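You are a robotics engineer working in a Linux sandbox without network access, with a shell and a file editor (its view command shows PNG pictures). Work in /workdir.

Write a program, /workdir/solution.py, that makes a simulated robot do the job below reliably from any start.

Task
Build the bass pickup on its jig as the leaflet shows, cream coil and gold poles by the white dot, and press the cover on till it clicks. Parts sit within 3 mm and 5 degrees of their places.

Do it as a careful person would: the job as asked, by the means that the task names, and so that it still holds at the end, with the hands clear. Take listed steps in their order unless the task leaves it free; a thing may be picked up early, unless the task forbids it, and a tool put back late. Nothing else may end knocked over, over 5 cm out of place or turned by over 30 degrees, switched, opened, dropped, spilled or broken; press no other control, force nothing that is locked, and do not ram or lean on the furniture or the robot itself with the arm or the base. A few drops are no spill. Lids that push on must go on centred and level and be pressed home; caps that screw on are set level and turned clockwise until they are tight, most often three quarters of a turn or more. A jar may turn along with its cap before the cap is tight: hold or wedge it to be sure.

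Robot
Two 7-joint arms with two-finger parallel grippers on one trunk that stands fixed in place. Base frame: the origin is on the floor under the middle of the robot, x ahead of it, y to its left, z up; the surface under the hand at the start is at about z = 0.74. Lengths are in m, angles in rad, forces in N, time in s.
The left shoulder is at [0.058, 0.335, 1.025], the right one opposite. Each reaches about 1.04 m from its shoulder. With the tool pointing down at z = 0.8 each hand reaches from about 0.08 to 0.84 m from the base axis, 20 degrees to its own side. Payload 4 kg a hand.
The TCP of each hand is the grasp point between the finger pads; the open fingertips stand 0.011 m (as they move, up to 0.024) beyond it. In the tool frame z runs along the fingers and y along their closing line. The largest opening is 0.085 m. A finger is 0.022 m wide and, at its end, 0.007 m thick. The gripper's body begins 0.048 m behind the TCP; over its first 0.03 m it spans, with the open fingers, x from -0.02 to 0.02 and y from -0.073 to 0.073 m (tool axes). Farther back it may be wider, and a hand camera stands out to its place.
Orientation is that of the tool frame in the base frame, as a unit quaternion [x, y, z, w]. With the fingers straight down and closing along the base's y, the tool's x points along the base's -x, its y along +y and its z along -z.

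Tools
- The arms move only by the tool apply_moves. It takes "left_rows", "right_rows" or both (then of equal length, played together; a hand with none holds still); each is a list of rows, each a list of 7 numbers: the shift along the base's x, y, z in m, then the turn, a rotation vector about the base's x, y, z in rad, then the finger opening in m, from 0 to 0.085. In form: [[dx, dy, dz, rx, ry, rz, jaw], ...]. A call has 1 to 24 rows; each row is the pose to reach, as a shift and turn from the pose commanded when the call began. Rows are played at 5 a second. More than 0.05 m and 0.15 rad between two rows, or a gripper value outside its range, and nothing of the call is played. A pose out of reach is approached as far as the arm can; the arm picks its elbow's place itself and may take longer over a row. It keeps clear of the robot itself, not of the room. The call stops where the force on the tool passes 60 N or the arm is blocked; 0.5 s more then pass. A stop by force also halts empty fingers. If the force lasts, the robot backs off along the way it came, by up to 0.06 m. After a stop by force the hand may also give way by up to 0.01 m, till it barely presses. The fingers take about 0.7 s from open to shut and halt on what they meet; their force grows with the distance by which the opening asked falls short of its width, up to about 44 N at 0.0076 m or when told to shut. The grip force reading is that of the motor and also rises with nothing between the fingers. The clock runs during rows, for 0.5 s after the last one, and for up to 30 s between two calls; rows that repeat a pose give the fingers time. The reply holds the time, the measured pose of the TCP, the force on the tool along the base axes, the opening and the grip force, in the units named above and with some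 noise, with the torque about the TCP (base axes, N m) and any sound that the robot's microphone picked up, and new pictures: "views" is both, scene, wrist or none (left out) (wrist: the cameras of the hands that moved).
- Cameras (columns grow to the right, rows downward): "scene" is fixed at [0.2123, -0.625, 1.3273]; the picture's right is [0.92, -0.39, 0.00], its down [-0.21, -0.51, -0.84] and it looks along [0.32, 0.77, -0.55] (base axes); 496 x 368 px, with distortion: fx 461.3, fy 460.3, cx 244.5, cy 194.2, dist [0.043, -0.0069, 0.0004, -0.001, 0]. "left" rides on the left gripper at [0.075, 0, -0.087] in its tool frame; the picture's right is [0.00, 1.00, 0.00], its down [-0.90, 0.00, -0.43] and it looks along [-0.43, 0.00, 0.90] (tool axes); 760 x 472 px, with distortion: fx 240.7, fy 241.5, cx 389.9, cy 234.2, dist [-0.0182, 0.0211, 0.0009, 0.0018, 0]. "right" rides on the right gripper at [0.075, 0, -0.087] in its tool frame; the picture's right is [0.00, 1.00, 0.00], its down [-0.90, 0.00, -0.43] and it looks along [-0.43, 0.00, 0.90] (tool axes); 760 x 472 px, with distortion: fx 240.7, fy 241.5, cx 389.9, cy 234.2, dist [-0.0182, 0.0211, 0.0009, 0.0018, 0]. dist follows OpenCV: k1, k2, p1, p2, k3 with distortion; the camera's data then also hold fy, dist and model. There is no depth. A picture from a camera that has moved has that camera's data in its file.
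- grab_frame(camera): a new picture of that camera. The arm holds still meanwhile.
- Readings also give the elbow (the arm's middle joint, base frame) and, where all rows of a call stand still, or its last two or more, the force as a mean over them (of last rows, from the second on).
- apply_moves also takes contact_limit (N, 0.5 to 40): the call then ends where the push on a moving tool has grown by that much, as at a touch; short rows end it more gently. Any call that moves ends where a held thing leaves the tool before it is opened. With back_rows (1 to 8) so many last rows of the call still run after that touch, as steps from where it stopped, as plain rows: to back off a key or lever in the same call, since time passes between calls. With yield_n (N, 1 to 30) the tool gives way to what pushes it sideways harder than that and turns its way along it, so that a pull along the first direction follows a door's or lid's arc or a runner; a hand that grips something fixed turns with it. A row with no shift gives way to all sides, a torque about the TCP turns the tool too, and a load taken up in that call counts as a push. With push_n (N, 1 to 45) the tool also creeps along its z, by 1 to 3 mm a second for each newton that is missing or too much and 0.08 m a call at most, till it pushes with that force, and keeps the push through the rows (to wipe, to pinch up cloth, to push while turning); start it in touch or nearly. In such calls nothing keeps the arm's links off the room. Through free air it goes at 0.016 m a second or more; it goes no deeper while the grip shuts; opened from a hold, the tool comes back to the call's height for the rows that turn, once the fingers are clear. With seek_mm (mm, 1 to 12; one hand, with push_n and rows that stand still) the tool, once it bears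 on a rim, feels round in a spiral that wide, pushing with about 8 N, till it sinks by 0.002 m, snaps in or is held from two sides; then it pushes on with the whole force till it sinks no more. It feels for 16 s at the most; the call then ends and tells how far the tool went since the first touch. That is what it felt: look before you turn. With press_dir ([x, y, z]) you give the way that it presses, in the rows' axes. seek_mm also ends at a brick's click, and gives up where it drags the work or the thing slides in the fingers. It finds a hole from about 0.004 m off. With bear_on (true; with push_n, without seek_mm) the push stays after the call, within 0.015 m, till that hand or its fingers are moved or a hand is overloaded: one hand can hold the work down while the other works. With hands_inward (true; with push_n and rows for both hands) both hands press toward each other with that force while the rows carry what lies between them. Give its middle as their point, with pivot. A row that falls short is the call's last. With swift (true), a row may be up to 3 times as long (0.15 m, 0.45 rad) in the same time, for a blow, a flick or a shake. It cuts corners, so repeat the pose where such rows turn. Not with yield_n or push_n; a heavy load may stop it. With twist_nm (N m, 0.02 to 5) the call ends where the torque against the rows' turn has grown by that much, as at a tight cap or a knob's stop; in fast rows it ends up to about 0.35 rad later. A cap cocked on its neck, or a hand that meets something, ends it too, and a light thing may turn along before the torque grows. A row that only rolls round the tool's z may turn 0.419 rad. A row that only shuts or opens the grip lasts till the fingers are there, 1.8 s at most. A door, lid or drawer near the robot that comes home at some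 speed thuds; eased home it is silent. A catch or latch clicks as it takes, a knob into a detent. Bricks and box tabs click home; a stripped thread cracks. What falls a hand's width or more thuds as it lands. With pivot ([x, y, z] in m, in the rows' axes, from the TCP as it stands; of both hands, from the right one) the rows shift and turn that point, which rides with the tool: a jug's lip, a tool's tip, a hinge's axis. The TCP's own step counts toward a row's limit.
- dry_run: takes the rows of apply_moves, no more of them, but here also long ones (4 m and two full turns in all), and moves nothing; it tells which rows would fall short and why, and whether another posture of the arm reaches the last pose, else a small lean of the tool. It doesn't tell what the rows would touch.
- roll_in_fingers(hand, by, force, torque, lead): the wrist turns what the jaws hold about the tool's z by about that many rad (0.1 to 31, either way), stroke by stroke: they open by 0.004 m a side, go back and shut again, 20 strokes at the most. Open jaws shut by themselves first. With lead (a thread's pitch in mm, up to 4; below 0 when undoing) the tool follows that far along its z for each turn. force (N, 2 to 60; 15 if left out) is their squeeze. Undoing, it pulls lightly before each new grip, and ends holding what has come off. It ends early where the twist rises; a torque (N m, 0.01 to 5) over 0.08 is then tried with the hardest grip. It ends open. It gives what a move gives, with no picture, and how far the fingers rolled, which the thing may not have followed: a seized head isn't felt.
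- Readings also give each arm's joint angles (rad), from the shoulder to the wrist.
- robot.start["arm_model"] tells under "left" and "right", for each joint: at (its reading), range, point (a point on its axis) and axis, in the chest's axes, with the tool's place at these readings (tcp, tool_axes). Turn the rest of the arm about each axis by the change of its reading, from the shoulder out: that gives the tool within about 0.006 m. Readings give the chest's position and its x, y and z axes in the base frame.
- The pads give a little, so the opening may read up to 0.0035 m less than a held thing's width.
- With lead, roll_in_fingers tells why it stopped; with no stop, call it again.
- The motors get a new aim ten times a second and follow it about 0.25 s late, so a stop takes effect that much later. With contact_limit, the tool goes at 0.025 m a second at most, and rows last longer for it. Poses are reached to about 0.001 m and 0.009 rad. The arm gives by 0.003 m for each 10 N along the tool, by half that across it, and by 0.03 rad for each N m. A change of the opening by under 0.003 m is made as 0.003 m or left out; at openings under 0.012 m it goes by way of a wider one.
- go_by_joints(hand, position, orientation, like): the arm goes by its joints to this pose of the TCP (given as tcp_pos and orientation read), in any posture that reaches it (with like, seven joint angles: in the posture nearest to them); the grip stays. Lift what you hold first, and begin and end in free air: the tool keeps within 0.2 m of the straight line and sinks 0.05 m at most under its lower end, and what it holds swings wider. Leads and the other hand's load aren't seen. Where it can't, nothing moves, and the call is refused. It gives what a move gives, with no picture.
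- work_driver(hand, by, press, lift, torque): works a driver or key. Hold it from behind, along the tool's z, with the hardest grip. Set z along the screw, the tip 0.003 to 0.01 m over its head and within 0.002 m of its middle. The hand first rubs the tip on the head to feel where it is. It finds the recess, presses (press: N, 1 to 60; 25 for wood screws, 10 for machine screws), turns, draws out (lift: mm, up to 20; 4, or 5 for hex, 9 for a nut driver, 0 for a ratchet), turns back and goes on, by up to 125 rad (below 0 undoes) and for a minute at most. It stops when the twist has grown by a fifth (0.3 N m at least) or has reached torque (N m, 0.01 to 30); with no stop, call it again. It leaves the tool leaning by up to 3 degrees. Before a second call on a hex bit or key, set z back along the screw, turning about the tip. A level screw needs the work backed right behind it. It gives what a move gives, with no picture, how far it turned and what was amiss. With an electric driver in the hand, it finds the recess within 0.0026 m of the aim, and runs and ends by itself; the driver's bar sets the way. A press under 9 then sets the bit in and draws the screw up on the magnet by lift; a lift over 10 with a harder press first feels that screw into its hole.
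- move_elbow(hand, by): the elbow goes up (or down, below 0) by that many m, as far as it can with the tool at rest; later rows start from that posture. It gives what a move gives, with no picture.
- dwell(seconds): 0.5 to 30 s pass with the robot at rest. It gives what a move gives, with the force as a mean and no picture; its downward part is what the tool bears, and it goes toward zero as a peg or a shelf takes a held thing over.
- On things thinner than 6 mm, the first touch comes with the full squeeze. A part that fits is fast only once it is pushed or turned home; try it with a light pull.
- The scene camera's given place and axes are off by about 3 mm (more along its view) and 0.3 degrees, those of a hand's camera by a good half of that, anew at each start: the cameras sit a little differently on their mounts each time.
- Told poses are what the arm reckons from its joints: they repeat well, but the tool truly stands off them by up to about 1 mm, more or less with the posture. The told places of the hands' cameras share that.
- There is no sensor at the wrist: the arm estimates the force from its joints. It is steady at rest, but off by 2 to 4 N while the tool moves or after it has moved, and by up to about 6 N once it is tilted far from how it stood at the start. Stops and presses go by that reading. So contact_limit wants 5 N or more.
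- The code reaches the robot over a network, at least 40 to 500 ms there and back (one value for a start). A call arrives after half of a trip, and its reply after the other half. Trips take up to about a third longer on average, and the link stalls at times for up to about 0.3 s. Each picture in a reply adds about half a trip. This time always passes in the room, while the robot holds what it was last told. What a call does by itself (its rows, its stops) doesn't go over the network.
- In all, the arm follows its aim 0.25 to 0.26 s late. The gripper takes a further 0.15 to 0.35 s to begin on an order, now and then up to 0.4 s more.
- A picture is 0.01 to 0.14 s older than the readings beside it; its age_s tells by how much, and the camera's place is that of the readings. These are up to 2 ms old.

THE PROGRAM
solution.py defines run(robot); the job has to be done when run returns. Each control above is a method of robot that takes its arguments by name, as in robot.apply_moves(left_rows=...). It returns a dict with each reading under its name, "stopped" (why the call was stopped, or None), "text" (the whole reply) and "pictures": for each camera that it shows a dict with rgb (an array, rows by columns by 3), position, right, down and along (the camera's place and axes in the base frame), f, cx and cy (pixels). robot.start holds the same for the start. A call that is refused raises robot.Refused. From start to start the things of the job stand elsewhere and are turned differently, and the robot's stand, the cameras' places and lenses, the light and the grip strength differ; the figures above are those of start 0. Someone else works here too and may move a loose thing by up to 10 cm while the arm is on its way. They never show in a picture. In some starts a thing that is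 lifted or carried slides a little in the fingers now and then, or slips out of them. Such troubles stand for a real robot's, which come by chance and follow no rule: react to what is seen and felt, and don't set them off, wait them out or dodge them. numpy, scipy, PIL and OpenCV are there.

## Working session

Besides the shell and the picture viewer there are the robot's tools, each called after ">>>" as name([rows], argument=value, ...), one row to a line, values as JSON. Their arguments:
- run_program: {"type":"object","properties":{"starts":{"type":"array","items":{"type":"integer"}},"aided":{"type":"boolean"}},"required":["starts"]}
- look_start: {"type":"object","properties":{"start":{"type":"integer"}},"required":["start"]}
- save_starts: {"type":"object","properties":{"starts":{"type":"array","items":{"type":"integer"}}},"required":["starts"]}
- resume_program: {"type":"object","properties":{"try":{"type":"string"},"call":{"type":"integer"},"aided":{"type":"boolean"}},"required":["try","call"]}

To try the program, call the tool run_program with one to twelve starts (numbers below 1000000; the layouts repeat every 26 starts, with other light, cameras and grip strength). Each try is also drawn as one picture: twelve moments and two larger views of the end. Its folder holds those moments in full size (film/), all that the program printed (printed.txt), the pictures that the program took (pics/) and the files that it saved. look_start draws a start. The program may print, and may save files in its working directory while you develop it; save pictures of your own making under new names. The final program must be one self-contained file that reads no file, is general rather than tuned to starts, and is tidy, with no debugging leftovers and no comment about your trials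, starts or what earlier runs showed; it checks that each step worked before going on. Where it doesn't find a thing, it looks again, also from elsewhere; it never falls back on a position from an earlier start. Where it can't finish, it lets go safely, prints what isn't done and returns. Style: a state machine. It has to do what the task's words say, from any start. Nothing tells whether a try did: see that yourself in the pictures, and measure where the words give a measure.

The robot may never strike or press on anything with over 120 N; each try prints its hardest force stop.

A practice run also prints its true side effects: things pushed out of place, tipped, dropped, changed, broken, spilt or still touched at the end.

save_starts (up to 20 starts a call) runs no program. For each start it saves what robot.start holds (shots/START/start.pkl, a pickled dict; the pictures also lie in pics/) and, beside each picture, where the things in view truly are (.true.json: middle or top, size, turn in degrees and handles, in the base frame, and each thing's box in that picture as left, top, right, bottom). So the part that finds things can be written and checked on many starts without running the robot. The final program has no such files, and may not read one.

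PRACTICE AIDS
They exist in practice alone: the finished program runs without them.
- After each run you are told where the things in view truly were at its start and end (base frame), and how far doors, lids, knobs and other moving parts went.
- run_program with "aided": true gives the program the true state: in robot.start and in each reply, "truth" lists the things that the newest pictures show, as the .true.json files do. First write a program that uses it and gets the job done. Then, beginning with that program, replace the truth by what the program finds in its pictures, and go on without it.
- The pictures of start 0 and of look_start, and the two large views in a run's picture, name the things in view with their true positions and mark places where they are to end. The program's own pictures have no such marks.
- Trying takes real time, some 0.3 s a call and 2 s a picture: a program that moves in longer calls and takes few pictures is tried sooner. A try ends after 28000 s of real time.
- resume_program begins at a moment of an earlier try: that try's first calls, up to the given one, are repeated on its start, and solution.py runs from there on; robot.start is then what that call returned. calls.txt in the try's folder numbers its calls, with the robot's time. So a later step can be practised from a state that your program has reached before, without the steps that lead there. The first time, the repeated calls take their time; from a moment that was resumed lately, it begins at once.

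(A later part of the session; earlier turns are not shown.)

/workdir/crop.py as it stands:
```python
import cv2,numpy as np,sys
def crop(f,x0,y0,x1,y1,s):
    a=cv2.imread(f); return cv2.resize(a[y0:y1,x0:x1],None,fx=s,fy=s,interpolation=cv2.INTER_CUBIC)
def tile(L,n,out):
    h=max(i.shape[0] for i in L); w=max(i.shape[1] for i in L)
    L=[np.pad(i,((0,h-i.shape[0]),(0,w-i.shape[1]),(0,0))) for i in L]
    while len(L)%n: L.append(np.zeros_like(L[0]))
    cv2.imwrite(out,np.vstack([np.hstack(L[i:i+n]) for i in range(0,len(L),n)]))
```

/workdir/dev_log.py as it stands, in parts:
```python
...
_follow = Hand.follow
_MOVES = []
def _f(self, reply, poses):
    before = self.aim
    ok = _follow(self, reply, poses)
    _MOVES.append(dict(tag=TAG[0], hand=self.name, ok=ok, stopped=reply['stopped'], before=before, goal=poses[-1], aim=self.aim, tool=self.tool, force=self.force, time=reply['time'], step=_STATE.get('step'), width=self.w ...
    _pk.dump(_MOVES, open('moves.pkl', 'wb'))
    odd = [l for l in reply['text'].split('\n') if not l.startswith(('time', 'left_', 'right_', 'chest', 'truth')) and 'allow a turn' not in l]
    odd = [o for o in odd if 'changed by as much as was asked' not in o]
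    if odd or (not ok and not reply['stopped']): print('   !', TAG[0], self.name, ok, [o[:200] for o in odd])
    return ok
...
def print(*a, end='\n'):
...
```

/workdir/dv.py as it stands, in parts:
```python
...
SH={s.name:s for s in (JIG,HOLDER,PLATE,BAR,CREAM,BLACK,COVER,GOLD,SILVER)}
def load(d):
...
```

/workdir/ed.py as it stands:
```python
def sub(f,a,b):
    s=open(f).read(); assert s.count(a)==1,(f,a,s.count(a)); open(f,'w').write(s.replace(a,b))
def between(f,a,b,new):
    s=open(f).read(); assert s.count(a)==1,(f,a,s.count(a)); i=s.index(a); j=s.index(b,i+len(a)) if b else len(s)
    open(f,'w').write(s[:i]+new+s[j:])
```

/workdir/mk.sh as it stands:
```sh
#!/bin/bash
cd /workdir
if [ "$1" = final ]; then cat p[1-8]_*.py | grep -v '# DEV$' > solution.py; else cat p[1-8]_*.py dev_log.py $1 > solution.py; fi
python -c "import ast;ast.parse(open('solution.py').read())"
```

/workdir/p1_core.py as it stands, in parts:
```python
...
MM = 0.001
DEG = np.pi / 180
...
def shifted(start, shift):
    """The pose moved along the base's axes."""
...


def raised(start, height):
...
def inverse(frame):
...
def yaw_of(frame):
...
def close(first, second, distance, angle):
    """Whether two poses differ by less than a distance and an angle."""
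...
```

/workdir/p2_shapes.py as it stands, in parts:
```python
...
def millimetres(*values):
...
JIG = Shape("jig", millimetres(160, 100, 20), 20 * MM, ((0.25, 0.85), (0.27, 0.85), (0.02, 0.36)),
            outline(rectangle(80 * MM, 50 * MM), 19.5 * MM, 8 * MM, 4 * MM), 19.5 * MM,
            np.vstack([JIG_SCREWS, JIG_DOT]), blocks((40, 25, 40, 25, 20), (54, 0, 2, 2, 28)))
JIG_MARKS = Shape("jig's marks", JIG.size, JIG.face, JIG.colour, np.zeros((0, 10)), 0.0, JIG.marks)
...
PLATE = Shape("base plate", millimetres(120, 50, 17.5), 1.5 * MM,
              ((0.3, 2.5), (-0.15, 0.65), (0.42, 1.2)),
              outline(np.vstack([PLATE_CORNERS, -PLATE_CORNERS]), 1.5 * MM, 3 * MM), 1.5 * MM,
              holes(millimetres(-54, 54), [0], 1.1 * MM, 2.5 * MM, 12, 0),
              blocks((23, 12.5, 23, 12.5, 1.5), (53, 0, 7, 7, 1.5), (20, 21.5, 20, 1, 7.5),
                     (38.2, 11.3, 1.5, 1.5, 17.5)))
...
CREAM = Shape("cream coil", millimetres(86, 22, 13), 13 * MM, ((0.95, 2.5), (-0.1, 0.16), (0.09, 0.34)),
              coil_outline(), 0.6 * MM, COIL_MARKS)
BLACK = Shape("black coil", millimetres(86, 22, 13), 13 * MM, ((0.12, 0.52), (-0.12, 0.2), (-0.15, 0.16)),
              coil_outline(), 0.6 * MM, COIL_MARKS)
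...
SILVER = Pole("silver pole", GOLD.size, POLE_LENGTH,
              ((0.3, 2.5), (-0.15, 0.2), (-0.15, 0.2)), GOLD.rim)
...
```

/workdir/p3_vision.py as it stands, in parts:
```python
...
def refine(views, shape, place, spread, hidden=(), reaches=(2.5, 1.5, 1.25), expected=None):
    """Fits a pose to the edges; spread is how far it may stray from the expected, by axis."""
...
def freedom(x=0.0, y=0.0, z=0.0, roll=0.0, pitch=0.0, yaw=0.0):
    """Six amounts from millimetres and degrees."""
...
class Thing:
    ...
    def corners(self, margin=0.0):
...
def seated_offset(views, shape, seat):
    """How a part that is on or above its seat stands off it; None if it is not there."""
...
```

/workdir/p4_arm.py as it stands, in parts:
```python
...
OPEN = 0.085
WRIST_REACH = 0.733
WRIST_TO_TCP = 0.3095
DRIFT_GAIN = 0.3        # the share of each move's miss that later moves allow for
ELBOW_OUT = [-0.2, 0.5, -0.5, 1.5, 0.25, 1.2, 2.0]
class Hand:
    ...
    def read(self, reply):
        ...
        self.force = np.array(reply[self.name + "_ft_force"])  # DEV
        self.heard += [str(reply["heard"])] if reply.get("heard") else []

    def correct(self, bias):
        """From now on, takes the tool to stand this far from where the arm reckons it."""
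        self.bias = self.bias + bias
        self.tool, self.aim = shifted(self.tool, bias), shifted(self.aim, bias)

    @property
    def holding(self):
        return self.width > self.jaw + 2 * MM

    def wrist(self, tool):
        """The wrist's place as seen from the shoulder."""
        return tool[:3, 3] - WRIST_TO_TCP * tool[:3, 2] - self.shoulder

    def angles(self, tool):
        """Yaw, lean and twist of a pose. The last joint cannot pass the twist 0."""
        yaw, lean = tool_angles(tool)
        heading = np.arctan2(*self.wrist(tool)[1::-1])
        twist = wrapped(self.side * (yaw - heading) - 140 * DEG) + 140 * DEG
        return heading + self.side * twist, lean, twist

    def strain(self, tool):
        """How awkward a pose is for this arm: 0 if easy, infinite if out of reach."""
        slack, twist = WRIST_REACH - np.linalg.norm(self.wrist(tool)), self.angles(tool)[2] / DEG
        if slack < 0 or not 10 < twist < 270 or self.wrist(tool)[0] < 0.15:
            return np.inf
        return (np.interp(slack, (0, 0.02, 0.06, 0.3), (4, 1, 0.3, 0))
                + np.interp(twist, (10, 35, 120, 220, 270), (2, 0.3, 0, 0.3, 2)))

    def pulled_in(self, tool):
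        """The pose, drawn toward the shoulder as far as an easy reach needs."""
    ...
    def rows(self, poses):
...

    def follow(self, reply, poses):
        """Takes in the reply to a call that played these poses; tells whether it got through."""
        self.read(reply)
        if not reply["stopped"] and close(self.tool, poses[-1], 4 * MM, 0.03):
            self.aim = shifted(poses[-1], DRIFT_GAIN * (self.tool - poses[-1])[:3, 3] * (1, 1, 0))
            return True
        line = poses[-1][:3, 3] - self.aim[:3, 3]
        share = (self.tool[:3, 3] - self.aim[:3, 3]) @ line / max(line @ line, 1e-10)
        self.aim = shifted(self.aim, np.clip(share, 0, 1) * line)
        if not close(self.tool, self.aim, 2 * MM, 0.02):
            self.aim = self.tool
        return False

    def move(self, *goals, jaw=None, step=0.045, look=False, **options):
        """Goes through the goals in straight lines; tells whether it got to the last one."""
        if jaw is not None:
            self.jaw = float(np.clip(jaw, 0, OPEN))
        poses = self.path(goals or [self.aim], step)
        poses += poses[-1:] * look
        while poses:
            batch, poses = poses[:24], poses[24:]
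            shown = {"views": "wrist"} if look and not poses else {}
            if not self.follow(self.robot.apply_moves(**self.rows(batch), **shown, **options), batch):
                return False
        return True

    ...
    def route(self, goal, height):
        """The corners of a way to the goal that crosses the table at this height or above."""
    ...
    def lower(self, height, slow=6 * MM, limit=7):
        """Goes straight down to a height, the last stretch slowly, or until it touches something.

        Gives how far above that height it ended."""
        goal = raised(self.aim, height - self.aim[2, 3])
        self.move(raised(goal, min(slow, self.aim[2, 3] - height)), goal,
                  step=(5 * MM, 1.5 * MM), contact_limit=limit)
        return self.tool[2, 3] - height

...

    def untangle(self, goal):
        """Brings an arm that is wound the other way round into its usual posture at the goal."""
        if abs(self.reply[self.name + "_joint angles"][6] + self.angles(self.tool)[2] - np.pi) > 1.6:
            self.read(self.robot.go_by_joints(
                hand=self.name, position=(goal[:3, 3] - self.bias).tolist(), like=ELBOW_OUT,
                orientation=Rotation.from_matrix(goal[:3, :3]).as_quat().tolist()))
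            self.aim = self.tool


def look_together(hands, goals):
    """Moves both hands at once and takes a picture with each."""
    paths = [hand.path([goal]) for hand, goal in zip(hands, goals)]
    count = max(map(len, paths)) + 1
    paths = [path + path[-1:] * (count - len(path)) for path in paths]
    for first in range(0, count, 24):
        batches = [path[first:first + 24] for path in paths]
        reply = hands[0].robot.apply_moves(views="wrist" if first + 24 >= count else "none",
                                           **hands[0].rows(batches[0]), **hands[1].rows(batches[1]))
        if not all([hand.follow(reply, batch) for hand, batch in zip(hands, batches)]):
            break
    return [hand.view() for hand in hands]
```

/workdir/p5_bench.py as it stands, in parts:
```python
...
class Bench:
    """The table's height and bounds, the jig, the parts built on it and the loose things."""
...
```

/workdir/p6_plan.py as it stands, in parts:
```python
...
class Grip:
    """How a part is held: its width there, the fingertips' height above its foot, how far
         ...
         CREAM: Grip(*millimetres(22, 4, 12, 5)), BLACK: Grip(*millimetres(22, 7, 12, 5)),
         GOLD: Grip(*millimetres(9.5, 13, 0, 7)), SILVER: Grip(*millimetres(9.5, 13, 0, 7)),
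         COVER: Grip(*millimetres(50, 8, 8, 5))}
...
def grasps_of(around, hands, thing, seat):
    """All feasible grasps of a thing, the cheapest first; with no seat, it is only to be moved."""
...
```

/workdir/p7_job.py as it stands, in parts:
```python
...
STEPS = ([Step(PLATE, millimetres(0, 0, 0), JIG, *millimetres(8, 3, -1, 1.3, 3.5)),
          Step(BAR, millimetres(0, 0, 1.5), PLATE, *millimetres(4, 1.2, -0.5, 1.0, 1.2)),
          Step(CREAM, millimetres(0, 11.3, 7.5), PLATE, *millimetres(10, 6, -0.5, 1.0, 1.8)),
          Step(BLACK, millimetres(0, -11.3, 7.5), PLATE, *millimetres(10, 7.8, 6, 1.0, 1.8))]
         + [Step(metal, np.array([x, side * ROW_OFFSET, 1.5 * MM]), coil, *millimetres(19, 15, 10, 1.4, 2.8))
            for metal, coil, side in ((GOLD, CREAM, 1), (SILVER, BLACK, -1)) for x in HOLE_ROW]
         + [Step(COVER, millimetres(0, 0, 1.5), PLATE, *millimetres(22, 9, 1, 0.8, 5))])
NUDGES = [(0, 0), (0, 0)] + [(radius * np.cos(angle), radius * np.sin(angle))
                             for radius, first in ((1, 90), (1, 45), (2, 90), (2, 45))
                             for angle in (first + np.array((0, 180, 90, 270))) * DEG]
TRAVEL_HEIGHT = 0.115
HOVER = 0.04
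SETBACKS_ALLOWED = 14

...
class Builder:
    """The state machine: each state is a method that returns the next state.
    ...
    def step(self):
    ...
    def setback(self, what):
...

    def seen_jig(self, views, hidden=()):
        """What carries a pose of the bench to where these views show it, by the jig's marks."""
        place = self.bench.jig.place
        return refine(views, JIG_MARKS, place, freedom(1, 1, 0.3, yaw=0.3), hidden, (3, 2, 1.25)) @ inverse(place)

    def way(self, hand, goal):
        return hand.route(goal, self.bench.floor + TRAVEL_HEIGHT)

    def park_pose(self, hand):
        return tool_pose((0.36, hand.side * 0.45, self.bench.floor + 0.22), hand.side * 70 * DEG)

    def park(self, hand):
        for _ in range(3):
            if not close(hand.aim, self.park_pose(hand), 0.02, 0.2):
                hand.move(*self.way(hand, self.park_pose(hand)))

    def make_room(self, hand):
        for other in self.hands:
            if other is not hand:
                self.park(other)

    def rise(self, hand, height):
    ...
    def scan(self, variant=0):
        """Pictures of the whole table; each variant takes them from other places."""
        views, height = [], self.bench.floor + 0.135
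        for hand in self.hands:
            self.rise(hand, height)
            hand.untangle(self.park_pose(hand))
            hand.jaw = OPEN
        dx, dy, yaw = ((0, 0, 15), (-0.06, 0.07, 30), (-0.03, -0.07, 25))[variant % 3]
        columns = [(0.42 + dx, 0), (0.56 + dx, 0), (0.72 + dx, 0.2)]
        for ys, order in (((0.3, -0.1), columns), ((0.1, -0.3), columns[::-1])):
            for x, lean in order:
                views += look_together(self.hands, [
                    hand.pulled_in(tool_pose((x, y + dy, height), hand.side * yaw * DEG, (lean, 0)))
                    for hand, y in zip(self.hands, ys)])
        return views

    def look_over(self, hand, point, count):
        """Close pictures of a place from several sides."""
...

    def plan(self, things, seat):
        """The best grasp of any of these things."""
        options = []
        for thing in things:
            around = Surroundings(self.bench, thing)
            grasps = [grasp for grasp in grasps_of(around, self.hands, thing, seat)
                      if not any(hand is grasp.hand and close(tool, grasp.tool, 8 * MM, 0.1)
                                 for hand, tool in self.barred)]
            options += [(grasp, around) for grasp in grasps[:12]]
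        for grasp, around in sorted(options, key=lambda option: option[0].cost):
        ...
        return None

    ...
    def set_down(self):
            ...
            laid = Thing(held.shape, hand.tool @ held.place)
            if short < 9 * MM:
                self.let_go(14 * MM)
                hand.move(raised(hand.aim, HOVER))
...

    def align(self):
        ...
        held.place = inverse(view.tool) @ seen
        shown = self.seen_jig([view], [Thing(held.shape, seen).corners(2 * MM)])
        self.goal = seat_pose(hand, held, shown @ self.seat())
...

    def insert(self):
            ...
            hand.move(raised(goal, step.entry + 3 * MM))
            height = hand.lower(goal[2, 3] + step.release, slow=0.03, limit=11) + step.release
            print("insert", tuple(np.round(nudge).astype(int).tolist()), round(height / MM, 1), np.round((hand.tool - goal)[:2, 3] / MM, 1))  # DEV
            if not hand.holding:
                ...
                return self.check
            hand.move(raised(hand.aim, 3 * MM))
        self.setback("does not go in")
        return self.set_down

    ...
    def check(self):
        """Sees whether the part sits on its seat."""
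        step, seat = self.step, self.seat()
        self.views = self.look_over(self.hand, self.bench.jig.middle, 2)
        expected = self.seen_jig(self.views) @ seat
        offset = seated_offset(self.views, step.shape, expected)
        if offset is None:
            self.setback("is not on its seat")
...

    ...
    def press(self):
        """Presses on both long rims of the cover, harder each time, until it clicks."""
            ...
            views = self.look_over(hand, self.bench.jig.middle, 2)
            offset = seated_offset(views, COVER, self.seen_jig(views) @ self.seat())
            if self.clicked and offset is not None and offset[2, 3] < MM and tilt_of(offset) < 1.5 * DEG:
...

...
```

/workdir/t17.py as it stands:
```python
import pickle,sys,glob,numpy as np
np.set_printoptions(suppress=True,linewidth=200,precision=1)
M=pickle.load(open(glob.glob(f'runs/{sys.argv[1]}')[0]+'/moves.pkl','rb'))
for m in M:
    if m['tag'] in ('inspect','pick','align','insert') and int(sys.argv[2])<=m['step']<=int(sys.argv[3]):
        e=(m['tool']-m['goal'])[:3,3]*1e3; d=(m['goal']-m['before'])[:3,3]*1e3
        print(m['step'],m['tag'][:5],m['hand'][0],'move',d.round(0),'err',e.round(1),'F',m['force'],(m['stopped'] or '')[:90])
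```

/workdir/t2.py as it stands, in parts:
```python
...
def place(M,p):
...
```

```bash
cd /workdir && cat > lg2.py <<'EOF'
import sys,glob,re
# only the picks where something happened
for d in sys.argv[1:]:
  for p in sorted(glob.glob(f'runs/{d}')):
    s=open(p+'/log.txt').read()
    s=s.replace('-0. ','0 ').replace('fits True','').replace('pick short','pick').replace('insert (0, 0)','ins').replace('insert','ins').replace('inspect','insp')
    s=re.sub(r'\n(?!==)',' | ',s); s=re.sub(r' +',' ',s); s=s.replace('[ ','[').replace(' ]',']').replace('. ',' ').replace('.]',']').replace('lean [0 0]','').replace('lean [0 -0]','')
    s=re.sub(r' \| ! press[^|]*','',s); s=s.replace("the commanded pose is now the measured one",'').replace('stopped in row','row')
    s=re.sub(r'stock [^|]*',lambda m:'stock('+str(m[0].count('['))+') '+' '.join(re.findall(r'\S+/\d+',m[0]))+' ',s)
    print('#####',p,'picks',s.count('=='),'tries',s.count(' ins '))
    for l in s.split('\n'):
        if re.search(r'(plate|bar|coil|pole|cover): |! ',l) or l.count(' ins ')>2: print(l[:int(__import__("os").environ.get("W",520))])
EOF
python lg2.py '016_*'
```

```text
##### runs/016_start3 picks 20 tries 18
== [3] v32 t=146.6 black coil [736 134 747] left twist 162  open 36 cost 1.4 | insp [0.6 0 0] 0.83 | pick -0.7 width 0.0219 | free [0.7 -0.1 -1.1] -0.4 0.82 held [-0.1 -0.1 0] [0 0 0.1] 0.83 | ! ins left False [] | ins 12.4 [0.5 -0.2] | ins 9.2 [2 -0.8] | ! ins left False [] | ins (0, 1) 7.1 [0.8 0.4] | seated [0.2 0.5 0.2] [1.3 -0.1 -0.5] 0.86
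== [7] v48 t=264.6 gold pole [733 60 751] left twist 127  open 24 cost 4.0 | gold pole: out of reach that way
== [7] v48 t=268.7 gold pole [733 60 751] left twist 112  open 24 cost 4.0 | gold pole: out of reach that way
== [7] v48 t=268.7 gold pole [733 60 751] left twist 142  open 24 cost 4.0 | gold pole: out of reach that way
== [7] v48 t=268.7 gold pole [733 60 751] left twist 97  open 24 cost 4.1 | gold pole: out of reach that way
== [7] v48 t=268.7 gold pole [733 60 751] left twist 157  open 24 cost 4.1 | gold pole: out of reach that way
== [7] v48 t=268.7 gold pole [733 60 751] left twist 82  open 24 cost 4.1 | gold pole: out of reach that way
== [7] v48 t=268.7 gold pole [733 60 751] left twist 172  open 24 cost 4.1 | gold pole: out of reach that way
== [12] v69 t=424.4 cover [498 19 751] left twist 111  open 64 cost 0.5 | insp [-0.3 0 0] 0.95 | pick 0.6 width 0.05 | free [0 -0.1 0.2] -0.0 0.86 held [0.1 -0.1 0] [0 0 0.1] 0.86 | ins 8.3 [-0.2 -1.1] | seated [0.3 0.1 1.6] [-0.2 -0.2 -0.1] 0.88 | press 15 0.8067500000000002 []| press 25 0.8058500000000002 ['snap']| ! press left False ['row 1 (left hand): the held thing left the tool; '] | seated [0.1 0.3 0.5] [0.1 -0.4 -0.3] 0.87 | The pickup is built and its cover has clicked home | 
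##### runs/016_start4 picks 15 tries 13
== [3] v32 t=135.0 black coil [804 218 747] left twist 98 lean [5 -16] open 36 fits False cost 14.8 [498 0 770] | insp [-0.1 -0.3 0] 0.8 | pick 0.6 width 0.0224 | ! set_down left False [] | set down short 1.0
== [7] v49 t=234.8 gold pole [726 13 751] left twist 160 lean [6 -6] open 24 fits False cost 10.7 [498 -4 777] | insp [-1.4 -0.5 0] 0.89 | goldness 0.98 | ! pick left False [] | pick -4.0 width 0.0092 | set down short -3.0
##### runs/016_start5 picks 14 tries 13
== [12] v70 t=392.2 cover [749 -132 751] right twist 100  open 64 cost 2.8 | insp [0.4 0.2 0] 0.96 | pick -0.5 width 0.05 | free [-0.3 0.2 -0.1] -0.3 0.88 held [-0.2 0.2 0] [0 0 0.2] 0.88 | ins 1.8 [0.5 -0.1] | seated [-0.1 -0.7 1.8] [-0.1 0 0.1] 0.91 | press 15 0.8070500000000004 []| press 25 0.8061500000000004 ['snap']| ! press right False ['row 1 (right hand): the held thing left the tool; '] | seated [-0.1 -0.4 0.6] [-0.2 0.1 0] 0.9 | The pickup is built and its cover has clicked home | 
##### runs/016_start6 picks 12 tries 13
== [12] v68 t=322.5 cover [712 -66 751] right twist 120  open 64 cost 1.2 | insp [1 -0.1 0] 0.95 | pick -0.2 width 0.0499 | free [-0.6 -0.4 -0.1] 0.1 0.86 held [-0.5 -0.3 0] [0 0 0] 0.86 | ins 1.7 [0.2 0.2] | seated [0 -0.2 1.7] [0 0.1 -0.1] 0.88| press 15 0.8057499999999995 ['snap']| ! press right False ['row 1 (right hand): the held thing left the tool; '] | seated [-0.2 -0.2 0.6] [0.3 0.2 -0.2] 0.89 | The pickup is built and its cover has clicked home | 
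##### runs/016_start7 picks 19 tries 36
== [8] v52 t=244.4 silver pole [412 -220 751] right twist 123  open 24 cost 0.2 | insp [0.2 0.9 0] 0.81 | goldness 0.0 | pick -0.1 width 0.0096 | ins 18.6 [-0.1 0.5] | ins 18.8 [0 -0.1] | ins (0, 1) 18.7 [0.2 0.2] | ins (0, -1) 18.4 [-0.1 0.5] | ins (-1, 0) 18.7 [0 -0.3] | ins (1, 0) 17.7 [0.1 -0.1] | ins (1, 1) 17.6 [0.5 0.4] | ins (-1, -1) 17.8 [-0.1 0.1] | ins (-1, 1) 18.2 [-0.3 -0.1] | ins (1, -1) 17.5 [0.1 0.4] | ins (0, 2) 18.1 [0.2 -0.3] | ins (0, -2) 17.8 [-0.3 -0.5] | ins (-2, 0) 18.0 [-0.3 -0.1] | ! ins r
== [9] v58 t=360.6 silver pole [447 -57 751] right twist 125  open 24 cost 0.3 | insp [1.6 3.1 0] 0.04 | silver pole: not where it was | stock(7) sil[449,-53,745]/90 | insp [0.1 0 0] 0.68 | goldness 0.0 | pick 0.1 width 0.0092 | ins 10.5 [0.1 0.3] | bright 0.91 seated [0.8 -0.4 0.6] [0 0 0] 0.9
== [11] v79 t=428.7 silver pole [449 -53 745] left twist 111 lean [4 -55] open 24 fits False cost 9.0 [422 -92 768] | insp [1.9 -0.7 0] 0.39 | goldness 0.0 | pick 0.7 width 0.0092 | ! set_down left False ["left hand out of reach, approached as far as the arm can: row 7 (row 7: the arm would meet the robot's body; short by 0.003 m and 0.0 rad)"] | set down short 7.9
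== [11] v80 t=454.7 silver pole [442 -92 751] right twist 123  open 24 cost 0.3 | ! insp left False ['left hand out of reach, approached as far as the arm can: row 3 (row 3: joint 6, 7 at its end (1 is at the shoulder); short by 0.032 m and 0.07 rad)'] | ! insp left False ['left hand out of reach, approached as far as the arm can: row 2 (row 2: joint 6, 7 at its end (1 is at the shoulder); short by 0.038 m and 0.087 rad)'] | ! insp left False ['left hand out of reach, approached as far as the arm can: row 2 (row 2:
== [11] v80 t=462.5 silver pole [442 -92 751] right twist 108  open 24 cost 0.3 | ! insp left False ['left hand out of reach, approached as far as the arm can: row 2 (row 2: joint 6, 7 at its end (1 is at the shoulder); short by 0.038 m and 0.087 rad)'] | ! insp left False ['left hand out of reach, approached as far as the arm can: row 2 (row 2: joint 6, 7 at its end (1 is at the shoulder); short by 0.037 m and 0.087 rad)'] | ! insp left False ['left hand out of reach, approached as far as the arm can: row 2 (row 2
== [11] v80 t=467.9 silver pole [442 -92 751] right twist 138  open 24 cost 0.3 | ! insp left False ['left hand out of reach, approached as far as the arm can: row 2 (row 2: joint 6, 7 at its end (1 is at the shoulder); short by 0.041 m and 0.087 rad)'] | ! insp left False ['left hand out of reach, approached as far as the arm can: row 2 (row 2: joint 6, 7 at its end (1 is at the shoulder); short by 0.038 m and 0.087 rad)'] | ! insp left False ['left hand out of reach, approached as far as the arm can: row 2 (row 2
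== [11] v80 t=473.6 silver pole [442 -92 751] right twist 93  open 24 cost 0.4 | ! insp left False ['left hand out of reach, approached as far as the arm can: row 2 (row 2: joint 6, 7 at its end (1 is at the shoulder); short by 0.04 m and 0.087 rad)'] | ! insp left False ['left hand out of reach, approached as far as the arm can: row 2 (row 2: joint 6, 7 at its end (1 is at the shoulder); short by 0.039 m and 0.087 rad)'] | ! insp left False ['left hand out of reach, approached as far as the arm can: row 2 (row 2: 
== [11] v80 t=480.1 silver pole [442 -92 751] right twist 153  open 24 cost 0.4 | ! insp left False ['left hand out of reach, approached as far as the arm can: row 2 (row 2: joint 6, 7 at its end (1 is at the shoulder); short by 0.039 m and 0.087 rad)'] | ! insp left False ['left hand out of reach, approached as far as the arm can: row 2 (row 2: joint 6, 7 at its end (1 is at the shoulder); short by 0.04 m and 0.087 rad)'] | ! insp left False ['left hand out of reach, approached as far as the arm can: row 2 (row 2:
== [11] v80 t=486.6 silver pole [442 -92 751] right twist 168  open 24 cost 0.4 | ! insp left False ['left hand out of reach, approached as far as the arm can: row 2 (row 2: joint 6, 7 at its end (1 is at the shoulder); short by 0.039 m and 0.087 rad)'] | ! insp left False ['left hand out of reach, approached as far as the arm can: row 2 (row 2: joint 6, 7 at its end (1 is at the shoulder); short by 0.038 m and 0.087 rad)'] | ! insp left False ['left hand out of reach, approached as far as the arm can: row 2 (row 2
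== [11] v94 t=535.9 silver pole [448 -52 751] right twist 125  open 24 cost 0.3 | insp [-0.9 0.5 0] 0.67 | goldness 0.0 | pick -0.2 width 0.0096 | ins 10.7 [0.2 0.9] | bright 0.97 seated [0.2 -0.7 0.9] [0 0 0] 0.9 | cover: not in sight | stock(4)  | insp [0.1 0.1 0] 0.96 | pick -0.5 width 0.0499 | free [0.3 0.3 0.3] -0.1 0.88 held [0 0.2 0] [0 0 -0] 0.89 | ins 19.2 [0.2 0.3] | ins 19.4 [0.4 0.4] | ins (0, 1) 11.3 [0.5 0.6] | ins (0, -1) 4.3 [0.5 -1.6] | seated [-0.8 0.1 1.9] [-0.1 0.2 0.7] 0.89 | press 15 0.8065000
##### runs/016_start9 picks 13 tries 14
== [12] v69 t=371.3 cover [763 -210 750] right twist 183  open 64 cost 2.3 | insp [-0.2 -0.7 0] 0.96 | pick -0.4 width 0.0499 | free [0.3 0.1 0.2] 0.1 0.93 held [0.2 0.1 0] [0 0 0.1] 0.93 | ! ins right False [] | ins 6.5 [0.5 0.3] | ! check right False [] | seated [0 -0.3 1.8] [-0.4 0.3 -0.1] 0.91 | press 15 0.8062500000000014 []| press 25 0.8057500000000014 ['snap']| ! press right False ['row 1 (right hand): the held thing left the tool; '] | seated [-0.3 -0.7 0.5] [-0.3 0.3 0] 0.9 | The pickup is built and its co
```

```bash
cd /workdir && W=1500 python lg2.py 016_start7 | sed -n 2p | cut -c450-; python t17.py 016_start7 8 8 | head -12 | cut -c1-110; python t17.py 016_start4 7 7 | head -8| cut -c1-110;  python t17.py 016_start3 3 3 | cut -c1-110; python dv.py 016_start7 48,49,52,53,54,55 3 '(320,180,460,340)'
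```

```text
| ins (0, -2) 17.8 [-0.3 -0.5] | ins (-2, 0) 18.0 [-0.3 -0.1] | ! ins right False [] | ins (2, 0) 15.7 [1 1.5] | ! ins right False [] | ins (1, 1) 17.0 [0.1 -0.3] | ins (-1, -1) 17.6 [-0.6 -0.4] | ins (-1, 1) 17.7 [0 -0.1] | ins (1, -1) 16.8 [0 -0.2] | silver pole: does not go in | set down short -1.7
8 inspe r move [-231.  -30.  -18.] err [-0.3 -0.3  0.4] F [ 0.2  1.7 -1.1] 
8 pick r move [  0.   1. -10.] err [0.2 0.4 0.3] F [-0.3 -0.7 -0.6] 
8 pick r move [  0.   0. -30.] err [ 0.1 -0.  -0.1] F [-1.2 -0.5  1.2] 
8 pick r move [0. 0. 0.] err [-0.  -0.1 -0.2] F [-1.2 -0.5  1.3] 
8 align r move [186.  75.  47.] err [-0.1  0.2  0.1] F [-1.1  0.2 -0.1] 
8 inser r move [-0. -0. -4.] err [-0.1  0.3 -0.6] F [0.3 0.5 1.2] 
8 inser r move [  0.   0. -12.] err [-0.   0.4  8.6] F [-0.7  0.3  1.4] stopped in row 10 (right hand): the fo
8 inser r move [0. 0. 3.] err [-0.  -0.3 -0.6] F [-0.2  0.3 -0.3] 
8 inser r move [0. 0. 0.] err [-0.1  0.1 -0.2] F [-0.2  0.4 -1.2] 
8 inser r move [  0.   0. -12.] err [ 0.1 -0.2  8.8] F [-1.  -0.3  1.4] stopped in row 9 (right hand): the for
8 inser r move [0. 0. 3.] err [-0.1  0.1 -1.3] F [ 0.3  0.8 -1.6] 
8 inser r move [-1. -0.  0.] err [ 0.5  0.4 -0.6] F [-0.1  0.3 -2.1] 
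7 inspe r move [-333. -360.  125.] err [ 0.1  0.5 -0.3] F [-0.3 -2.   1.5] 
7 inspe l move [ 364. -435. -143.] err [ 0.3 -0.6 -3.8] F [-0.2 -0.5  0. ] 
7 pick l move [ -1.  -0. -10.] err [-0.1  0.3 -3.5] F [ 1.3 -0.9  0.6] 
7 pick l move [  0.   0. -30.] err [ 0.   0.3 -4. ] F [ 0.  -0.6 -0.8] 
7 pick l move [0. 0. 0.] err [ 0.   0.2 -4.2] F [ 0.  -0.6 -0.8] 
7 inspe l move [ 0. -4.  3.] err [ 0.1 -0.2  0.4] F [-0.6 -1.  -0.4] 
7 pick l move [ -1.   1. -10.] err [0.3 0.4 0.1] F [-1.2 -0.4 -0.2] 
7 pick l move [  0.   0. -30.] err [-0.2 -0.   0.2] F [ 0.4 -0.4  0. ] 
3 inspe l move [154.  24. -24.] err [ 0.4 -0.2 -0.2] F [0.7 0.6 0.9] 
3 pick l move [  0.   0. -10.] err [-0.5 -0.3 -0.1] F [ 1.5  1.6 -0.6] 
3 pick l move [  0.   0. -30.] err [-0.4  0.3 -0.7] F [-0.2  0.6  1.9] 
3 pick l move [0. 0. 0.] err [-0.2 -0.1 -0.1] F [0.5 0.9 1.4] 
3 align l move [-88. -99.  44.] err [0.1 0.4 0. ] F [ 0.2  0.7 -0.2] 
3 inser l move [-0. -0. -4.] err [0.  0.  0.2] F [0.4 0.7 2. ] 
3 inser l move [ 0.  0. -7.] err [ 0.5 -0.2  6.4] F [-2.1  1.7 10.9] 
3 inser l move [0. 0. 3.] err [ 0.6 -0.3 -2.9] F [-1.3  1.2  6.8] 
3 inser l move [-0.  0. -2.] err [ 0.6 -0.3 -0.7] F [-0.9  2.1 10.2] 
3 inser l move [ 0.  0. -7.] err [ 1.8 -0.7  3.2] F [-0.6  4.1 12.5] 
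3 inser l move [0. 0. 3.] err [ 0.3 -0.5 -3. ] F [0.5 2.6 5.8] 
3 inser l move [-2.  0.  4.] err [ 0.8  0.4 -5.9] F [3.8 1.3 1.8] 
3 inser l move [ 0.  0. -1.] err [0.  0.  1.1] F [3.7 1.3 2.2] 
3 inser l move [0. 0. 0.] err [-2.  -0.1 -0.5] F [-0.6  0.4  1.8] 
```

View /workdir/v/a.png

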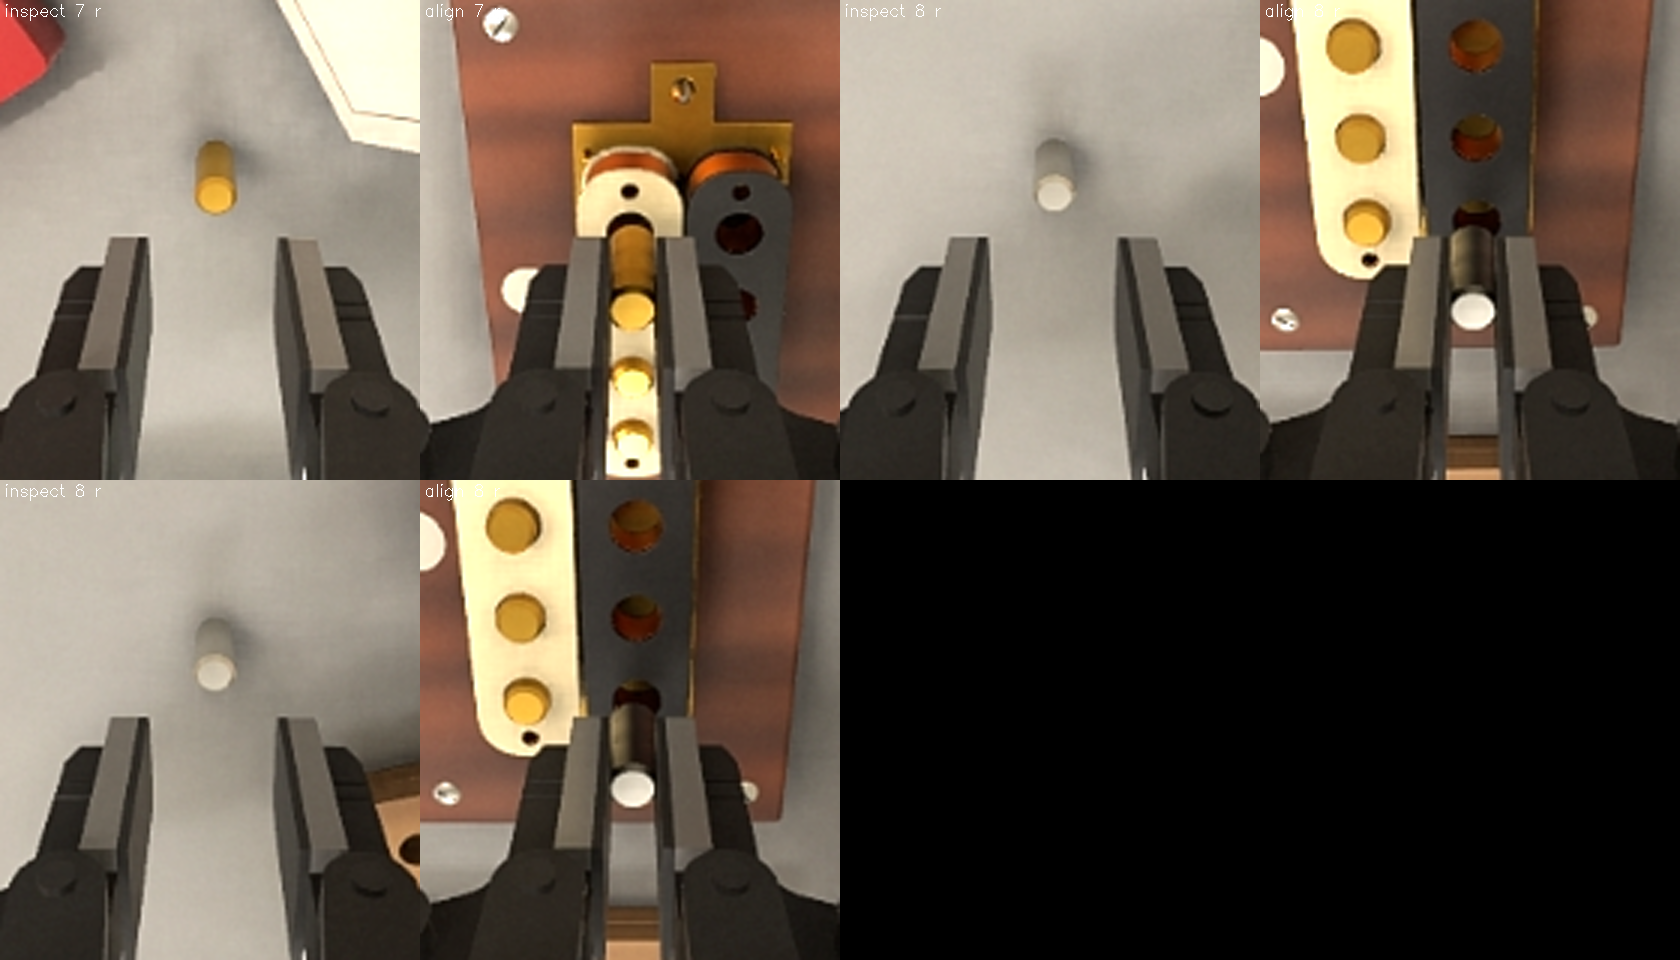

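```bash
cd /workdir && grep -h "out of reach, app" runs/016_start7/log.txt | cut -c1-420 | head -3; python - <<'EOF'
import pickle,numpy as np
np.set_printoptions(suppress=True,linewidth=200,precision=1)
M=pickle.load(open('runs/016_start7/moves.pkl','rb'))
n=0
for m in M:
    if m['hand']=='left' and m['step']==11 and n<22:
        n+=1
        e=(m['tool']-m['goal'])[:3,3]*1e3
        print(m['tag'][:5],m['ok'],(m['goal'][:3,3]*1e3).round(),'err',e.round(1),(m['stopped'] or '')[28:150])
EOF
grep -n "" runs/016_start7/calls.txt | sed -n '268,274p' | cut -c1-200; grep -c dry runs/016_start3/calls.txt
```

```text
   ! set_down left False ["left hand out of reach, approached as far as the arm can: row 7 (row 7: the arm would meet the robot's body; short by 0.003 m and 0.0 rad)"]
   ! inspect left False ['left hand out of reach, approached as far as the arm can: row 3 (row 3: joint 6, 7 at its end (1 is at the shoulder); short by 0.032 m and 0.07 rad)']
   ! inspect left False ['left hand out of reach, approached as far as the arm can: row 2 (row 2: joint 6, 7 at its end (1 is at the shoulder); short by 0.038 m and 0.087 rad)']
inspe True [447. -36. 804.] err [ 0.4 -0.1  0.4] 
pick True [448. -36. 794.] err [-0.1 -0.5 -0.2] 
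pick True [448. -37. 764.] err [0.2 0.3 0.7] 
pick True [448. -37. 764.] err [0.1 0.2 0.9] 
set_d True [422. -92. 803.] err [-0.2 -0.2  0.6] 
set_d True [422. -92. 790.] err [-0.5 -0.6  0.4] 
set_d False [422. -92. 765.] err [ 0.5  0.4 10.9] 
set_d True [422. -92. 776.] err [0.5 0.4 0. ] 
set_d True [422. -92. 816.] err [ 0.4 -0.1 -0.2] 
inspe False [360. 450. 960.] err [  56.5 -495.7  -96.9] 
inspe False [360. 450. 960.] err [  56.4 -491.8  -95.9] 
inspe False [360. 450. 960.] err [  56.  -487.6  -96.2] 
inspe False [360. 450. 960.] err [  54.2 -479.8 -101.7] 
inspe False [360. 450. 960.] err [  53.1 -477.1 -101.3] 
inspe False [360. 450. 960.] err [  52.9 -474.6  -99.8] 
inspe False [360. 450. 960.] err [  49.1 -472.5 -106.6] 
inspe False [360. 450. 960.] err [  48.5 -470.  -102.8] 
inspe False [360. 450. 960.] err [  51.5 -465.5  -92.5] 
inspe False [360. 450. 960.] err [  51.7 -461.3  -93. ] 
inspe False [360. 450. 960.] err [  51.2 -459.1  -92.6] 
inspe False [360. 450. 960.] err [  50.  -456.1  -91.6] 
inspe False [360. 450. 960.] err [  43.9 -460.4  -86. ] 
268:268 489.1 s apply_moves
269:269 490.1 s apply_moves
270:270 490.3 s dry_run
271:271 492.1 s apply_moves
272:272 493.1 s apply_moves
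273:273 494.1 s apply_moves
274:274 495.0 s apply_moves
21
```

```bash
cd /workdir && python - <<'EOF'
from ed import *
between('p4_arm.py','    def follow(self, reply, poses):','    def move(self','''    def follow(self, reply, poses, free=True):
        """Takes in the reply to a call that played these poses; tells whether it got through."""
        self.read(reply)
        start, self.aim = self.aim, poses[-1]
        arrived = not reply["stopped"] and close(self.tool, self.aim, 4 * MM, 0.04)
        if "on the row's line" in (reply["stopped"] or ""):
            line = (self.aim - start)[:3, 3]
            self.aim = shifted(self.aim, line * ((self.tool - self.aim)[:3, 3] @ line) / max(line @ line, 1e-10))
        elif reply["stopped"] or "out of reach" in reply["text"]:
            self.aim, arrived = self.tool, arrived and close(self.tool, self.aim, 2 * MM, 0.02)
        elif free and arrived:
            self.aim = shifted(self.aim, DRIFT_GAIN * (self.tool - self.aim)[:3, 3])
        if free and not arrived:
            self.aim = self.tool
        return arrived

''')
sub('p4_arm.py',"""            if not self.follow(self.robot.apply_moves(**self.rows(batch), **shown, **options), batch):
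""","""            reply = self.robot.apply_moves(**self.rows(batch), **shown, **options)
            if not self.follow(reply, batch, free=bool(goals) and not options):
""")
sub('dev_log.py',"def _f(self, reply, poses):","def _f(self, reply, poses, free=True):")
sub('dev_log.py',"_follow(self, reply, poses)\n","_follow(self, reply, poses, free)\n")
sub('p4_arm.py',"step=(5 * MM, 1.5 * MM), contact_limit=limit)","step=(5 * MM, 1.2 * MM), contact_limit=limit)")
sub('p4_arm.py',"""        slack, twist = WRIST_REACH - np.linalg.norm(self.wrist(tool)), self.angles(tool)[2] / DEG
""","""        slack = WRIST_REACH - np.linalg.norm(self.wrist(raised(tool, HOVER)))
        twist = self.angles(tool)[2] / DEG
""")
sub('p4_arm.py',"WRIST_REACH = 0.733","HOVER = 0.04\nWRIST_REACH = 0.731")
sub('p7_job.py',"HOVER = 0.04\n","")
between('p4_arm.py','    def untangle(self, goal):','def look_together','''    @property
    def tangled(self):
        """Whether the arm is wound the other way round than usual."""
        return abs(self.reply[self.name + "_joint angles"][6] + self.angles(self.tool)[2] - np.pi) > 1.6

    def untangle(self, goal):
        """Brings the arm to the goal by its joints, into its usual posture."""
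        self.read(self.robot.go_by_joints(
            hand=self.name, position=(goal[:3, 3] - self.bias).tolist(), like=ELBOW_OUT,
            orientation=Rotation.from_matrix(goal[:3, :3]).as_quat().tolist()))
        self.aim = self.tool


''')
sub('p7_job.py',"""            hand.untangle(self.park_pose(hand))
            hand.jaw = OPEN""","""            if hand.tangled:
                hand.untangle(self.park_pose(hand))
            hand.jaw = OPEN""")
between('p7_job.py','    def park(self, hand):','    def make_room','''    def park(self, hand):
        goal = self.park_pose(hand)
        if not close(hand.aim, goal, 0.02, 0.2) and not hand.move(*self.way(hand, goal)):
            self.rise(hand, self.bench.floor + 0.15)
            hand.untangle(goal)

''')
between('p7_job.py','    def way(self, hand, goal):','    def park_pose','''    def way(self, hand, goal):
        """The corners of the empty hand's way to a goal."""
        up, over, _ = hand.route(goal, self.bench.floor + TRAVEL_HEIGHT)
        clear = min(up[2, 3] - hand.aim[2, 3], HOVER * (hand.aim[2, 3] < self.bench.floor + 0.06))
        return [raised(hand.aim, clear), hand.pulled_in(up), hand.pulled_in(over), goal]

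''')
between('p7_job.py','    def seen_jig(self','    def way(self','''    def track(self, views, hidden=()):
        """Measures afresh the built parts that guide others, as they have play on their pins.

        Gives what carries a pose of the bench to where these views show it, by the jig's marks."""
        jig, built = self.bench.jig, self.bench.built
        shown = refine(views, JIG_MARKS, jig.place, freedom(1, 1, 0.3, yaw=0.3), hidden, (3, 2, 1.25))
        shown = shown @ inverse(jig.place)
        for thing in built:
            if any(thing.shape is step.base for step in STEPS):
                face = (-np.inf, -np.inf, thing.place[2, 3] + thing.shape.face)
                above = [np.maximum(other.corners(MM), face) for other in built
                         if other is not thing and other.corners()[:, 2].max() > face[2] + MM]
                thing.place = inverse(shown) @ refine(views, thing.shape, shown @ thing.place,
                                                      freedom(0.4, 0.4, yaw=0.3), [*hidden, *above], (2, 1.5, 1.25))
        return shown

''')
sub('p7_job.py',"shown = self.seen_jig([view], [Thing(held.shape, seen).corners(2 * MM)])","shown = self.track([view], [Thing(held.shape, seen).corners(2 * MM)])")
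sub('p7_job.py',"""        step, seat = self.step, self.seat()
        self.views = self.look_over(self.hand, self.bench.jig.middle, 2)
        expected = self.seen_jig(self.views) @ seat
        offset = seated_offset(self.views, step.shape, expected)
""","""        step = self.step
        self.views = self.look_over(self.hand, self.bench.jig.middle, 2)
        shown = self.track(self.views, [Thing(step.shape, self.seat()).corners(MM)])
        seat = self.seat()
        offset = seated_offset(self.views, step.shape, shown @ seat)
""")
sub('p7_job.py',"self.seen_jig(views) @ self.seat())","self.track(views, [self.bench.built[-1].corners(MM)]) @ self.seat())")
sub('p6_plan.py',"GOLD: Grip(*millimetres(9.5, 13, 0, 7)), SILVER: Grip(*millimetres(9.5, 13, 0, 7))","GOLD: Grip(*millimetres(9.5, 9, 0, 7)), SILVER: Grip(*millimetres(9.5, 9, 0, 7))")
sub('p7_job.py',"millimetres(19, 15, 10, 1.4, 2.8)","millimetres(19, 15, 11.5, 1.1, 2.8)")
sub('p7_job.py',"millimetres(10, 7.8, 6, 1.0, 1.8)","millimetres(13, 7.8, 6, 0.8, 1.8)")
sub('p7_job.py',"slow=0.03, limit=11) + step.release","slow=0.03) + step.release")
sub('p7_job.py',"""            hand.move(raised(hand.aim, 3 * MM))
        self.setback("does not go in")""","""            self.rise(hand, goal[2, 3] + max(height, step.entry) + 3 * MM)
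        self.setback("does not go in")""")
between('p7_job.py',"NUDGES = [","TRAVEL_HEIGHT","""NUDGES = [(0, 0), (0, 0), (0, 1), (0, -1), (1, 0), (-1, 0), (1.2, 1.2), (-1.2, -1.2), (1.2, -1.2), (-1.2, 1.2)]
""")
sub('p7_job.py','print("insert", tuple(np.round(nudge).astype(int).tolist()),','print("insert", nudge,')
between('p7_job.py',"            grasps = [grasp for grasp in grasps_of(","            options +=","""            grasps = [grasp for grasp in grasps_of(around, self.hands, thing, seat) if not self.is_barred(grasp)]
""")
sub('p7_job.py',"    def plan(self, things, seat):","""    def is_barred(self, grasp):
        \"\"\"Whether this grasp has failed before, or two others that differ only in their turn.\"\"\"
        alike = [tool for hand, tool in self.barred if hand is grasp.hand
                 and np.linalg.norm(hand.wrist(tool) - hand.wrist(grasp.tool)) < 15 * MM]
        return len(alike) > 1 or any(close(tool, grasp.tool, 15 * MM, 0.5) for tool in alike)

    def plan(self, things, seat):""")
sub('p7_job.py',"            if short < 9 * MM:\n","            if short < (9 * MM if hand.reply[\"stopped\"] else 2.5 * MM):\n")
EOF
cat > t18.py <<'EOF'
from dv import *
import dv
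for d in sys.argv[1:]:
    V=load(d); B=Builder.__new__(Builder); B.bench=Bench(); print(d)
    i=0
    while i<len(V):
        v=V[i]; m=v.meta; i+=1
        if v.tag not in('align','check') or not m['built']: continue
        B.bench.jig=Thing(JIG,m['jig'][1]); B.bench.built=[Thing(SH[n],p) for n,p in m['built']]
        if v.tag=='align': vs=[v]; hid=[Thing(SH[m['held'][0]],v.tool@m['held'][1]).corners(2*MM)]
        else: vs=V[i-1:i+1]; i+=1; hid=[Thing(B.step.shape,B.seat()).corners(MM)]
        sh=B.track(vs,hid); J=inverse(m['jig'][1])
        s=(J@sh@m['jig'][1])[:3,3]/MM
        print(m['step'],v.tag[:2],v.hand.name[0],np.round(s,1),*[np.round([*((J@t.place)[:2,3]-st.seat[:2])/MM,yaw_of(J@t.place)/DEG],1) for t,st in zip(B.bench.built,STEPS) if t.shape in(PLATE,CREAM,BLACK)])
EOF
python t18.py 016_start7 | sed 's/-0\. / 0  /g' | cut -c1-90
```

```text
016_start7
1 al r [0.  0.4 0.1] [-0.1 -0.3 -0.4]
1 ch r [ 0    0.3 -0.1] [ 0.  -0.1 -0.3]
2 al l [ 0   -0.7  0. ] [ 0.6 -0.2 -0.3]
2 ch l [ 0.5  0.  -0.2] [ 0.4  0.2 -0.3]
3 al l [ 0.1 -0.7  0.1] [ 0.7 -0.2 -0.5] [ 0.7  0   -0.3]
3 ch l [ 0.6 -0.2 -0.4] [ 0.4  0.3 -0.4] [ 0.7  0.1 -0.4]
4 al r [0.  0.3 0.1] [ 0.2 -0.1 -0.4] [ 0.4  0   -0.4] [-0.1 -0.1 -0.1]
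4 ch r [ 0    0.   0.2] [ 0.1  0   -0.4] [ 0.6  0.  -0.4] [ 0    0   -0.1]
5 al r [ 0    0.4  0  ] [ 0.1 -0.1 -0.2] [ 0.4  0   -0.4] [-0.1 -0.1 -0.1]
5 ch r [0.1 0.2 0.3] [ 0.2 -0.1 -0.4] [ 0.8  0   -0.4] [ 0.1  0   -0.2]
6 al r [-0.1  0.4  0.2] [ 0.1 -0.3 -0.3] [ 0.7 -0.2 -0.4] [-0.1 -0.1 -0.2]
6 ch r [-0.3  0.3  0  ] [ 0.2  0.  -0.3] [ 0.9  0.4 -0.4] [ 0.1 -0.2 -0.1]
7 al r [0.1 0.5 0.2] [-0.2 -0.1 -0.3] [ 0.5  0.5 -0.3] [-0.1  0.1 -0.3]
7 ch r [0.2 0.1 0. ] [ 0.2  0.1 -0.3] [ 0.8  0.4 -0.4] [ 0.1 -0.1 -0.1]
8 al r [-0.2  0.2  0.1] [ 0.3  0.1 -0.4] [ 0.7  0.4 -0.4] [ 0.1  0.  -0.2]
8 al r [0.1 0.3 0.1] [-0.2  0.1 -0.3] [ 0.2  0.3 -0.4] [-0.5 -0.1 -0.1]
8 ch r [0.1 0.2 0.2] [-0.3  0.  -0.4] [ 0.3  0.4 -0.5] [-0.7  0.3 -0.4]
9 al r [0.1 0.4 0. ] [-0.3  0.  -0.3] [ 0.3  0.2 -0.5] [-0.7  0.3 -0.2]
9 ch r [0.  0.2 0.1] [-0.4  0.2 -0.3] [ 0.3  0.5 -0.4] [-0.6  0.5 -0.3]
10 al r [0.1 0.3 0.1] [-0.5  0.2 -0.1] [ 0.2  0.4 -0.4] [-0.8  0.3 -0.2]
10 ch r [0.1 0.1 0.2] [-0.3  0.3 -0.2] [ 0.3  0.6 -0.3] [-0.5  0.7 -0.2]
11 al r [-0.2  0.7  0.2] [-0.8  0.1  0  ] [ 0.1  0.4 -0.3] [-0.8  0.4 -0.2]
11 ch r [-0.1  0.2  0.1] [-0.5  0.2  0  ] [ 0.1  0.4 -0.2] [-0.9  0.5 -0.1]
12 al r [-0.2  0.3  0.2] [-0.8  0.2  0.1] [ 0.8  0.1 -0.3] [-1.2  0.5 -0.2]
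12 ch r [-0.1  0.   0. ] [-0.4 -0.3 -0.2] [ 0.8  0.1 -0.3] [-1.2  0.5 -0.2]
```

```bash
cd /workdir
./mk.sh
```

```text
(no output)
```

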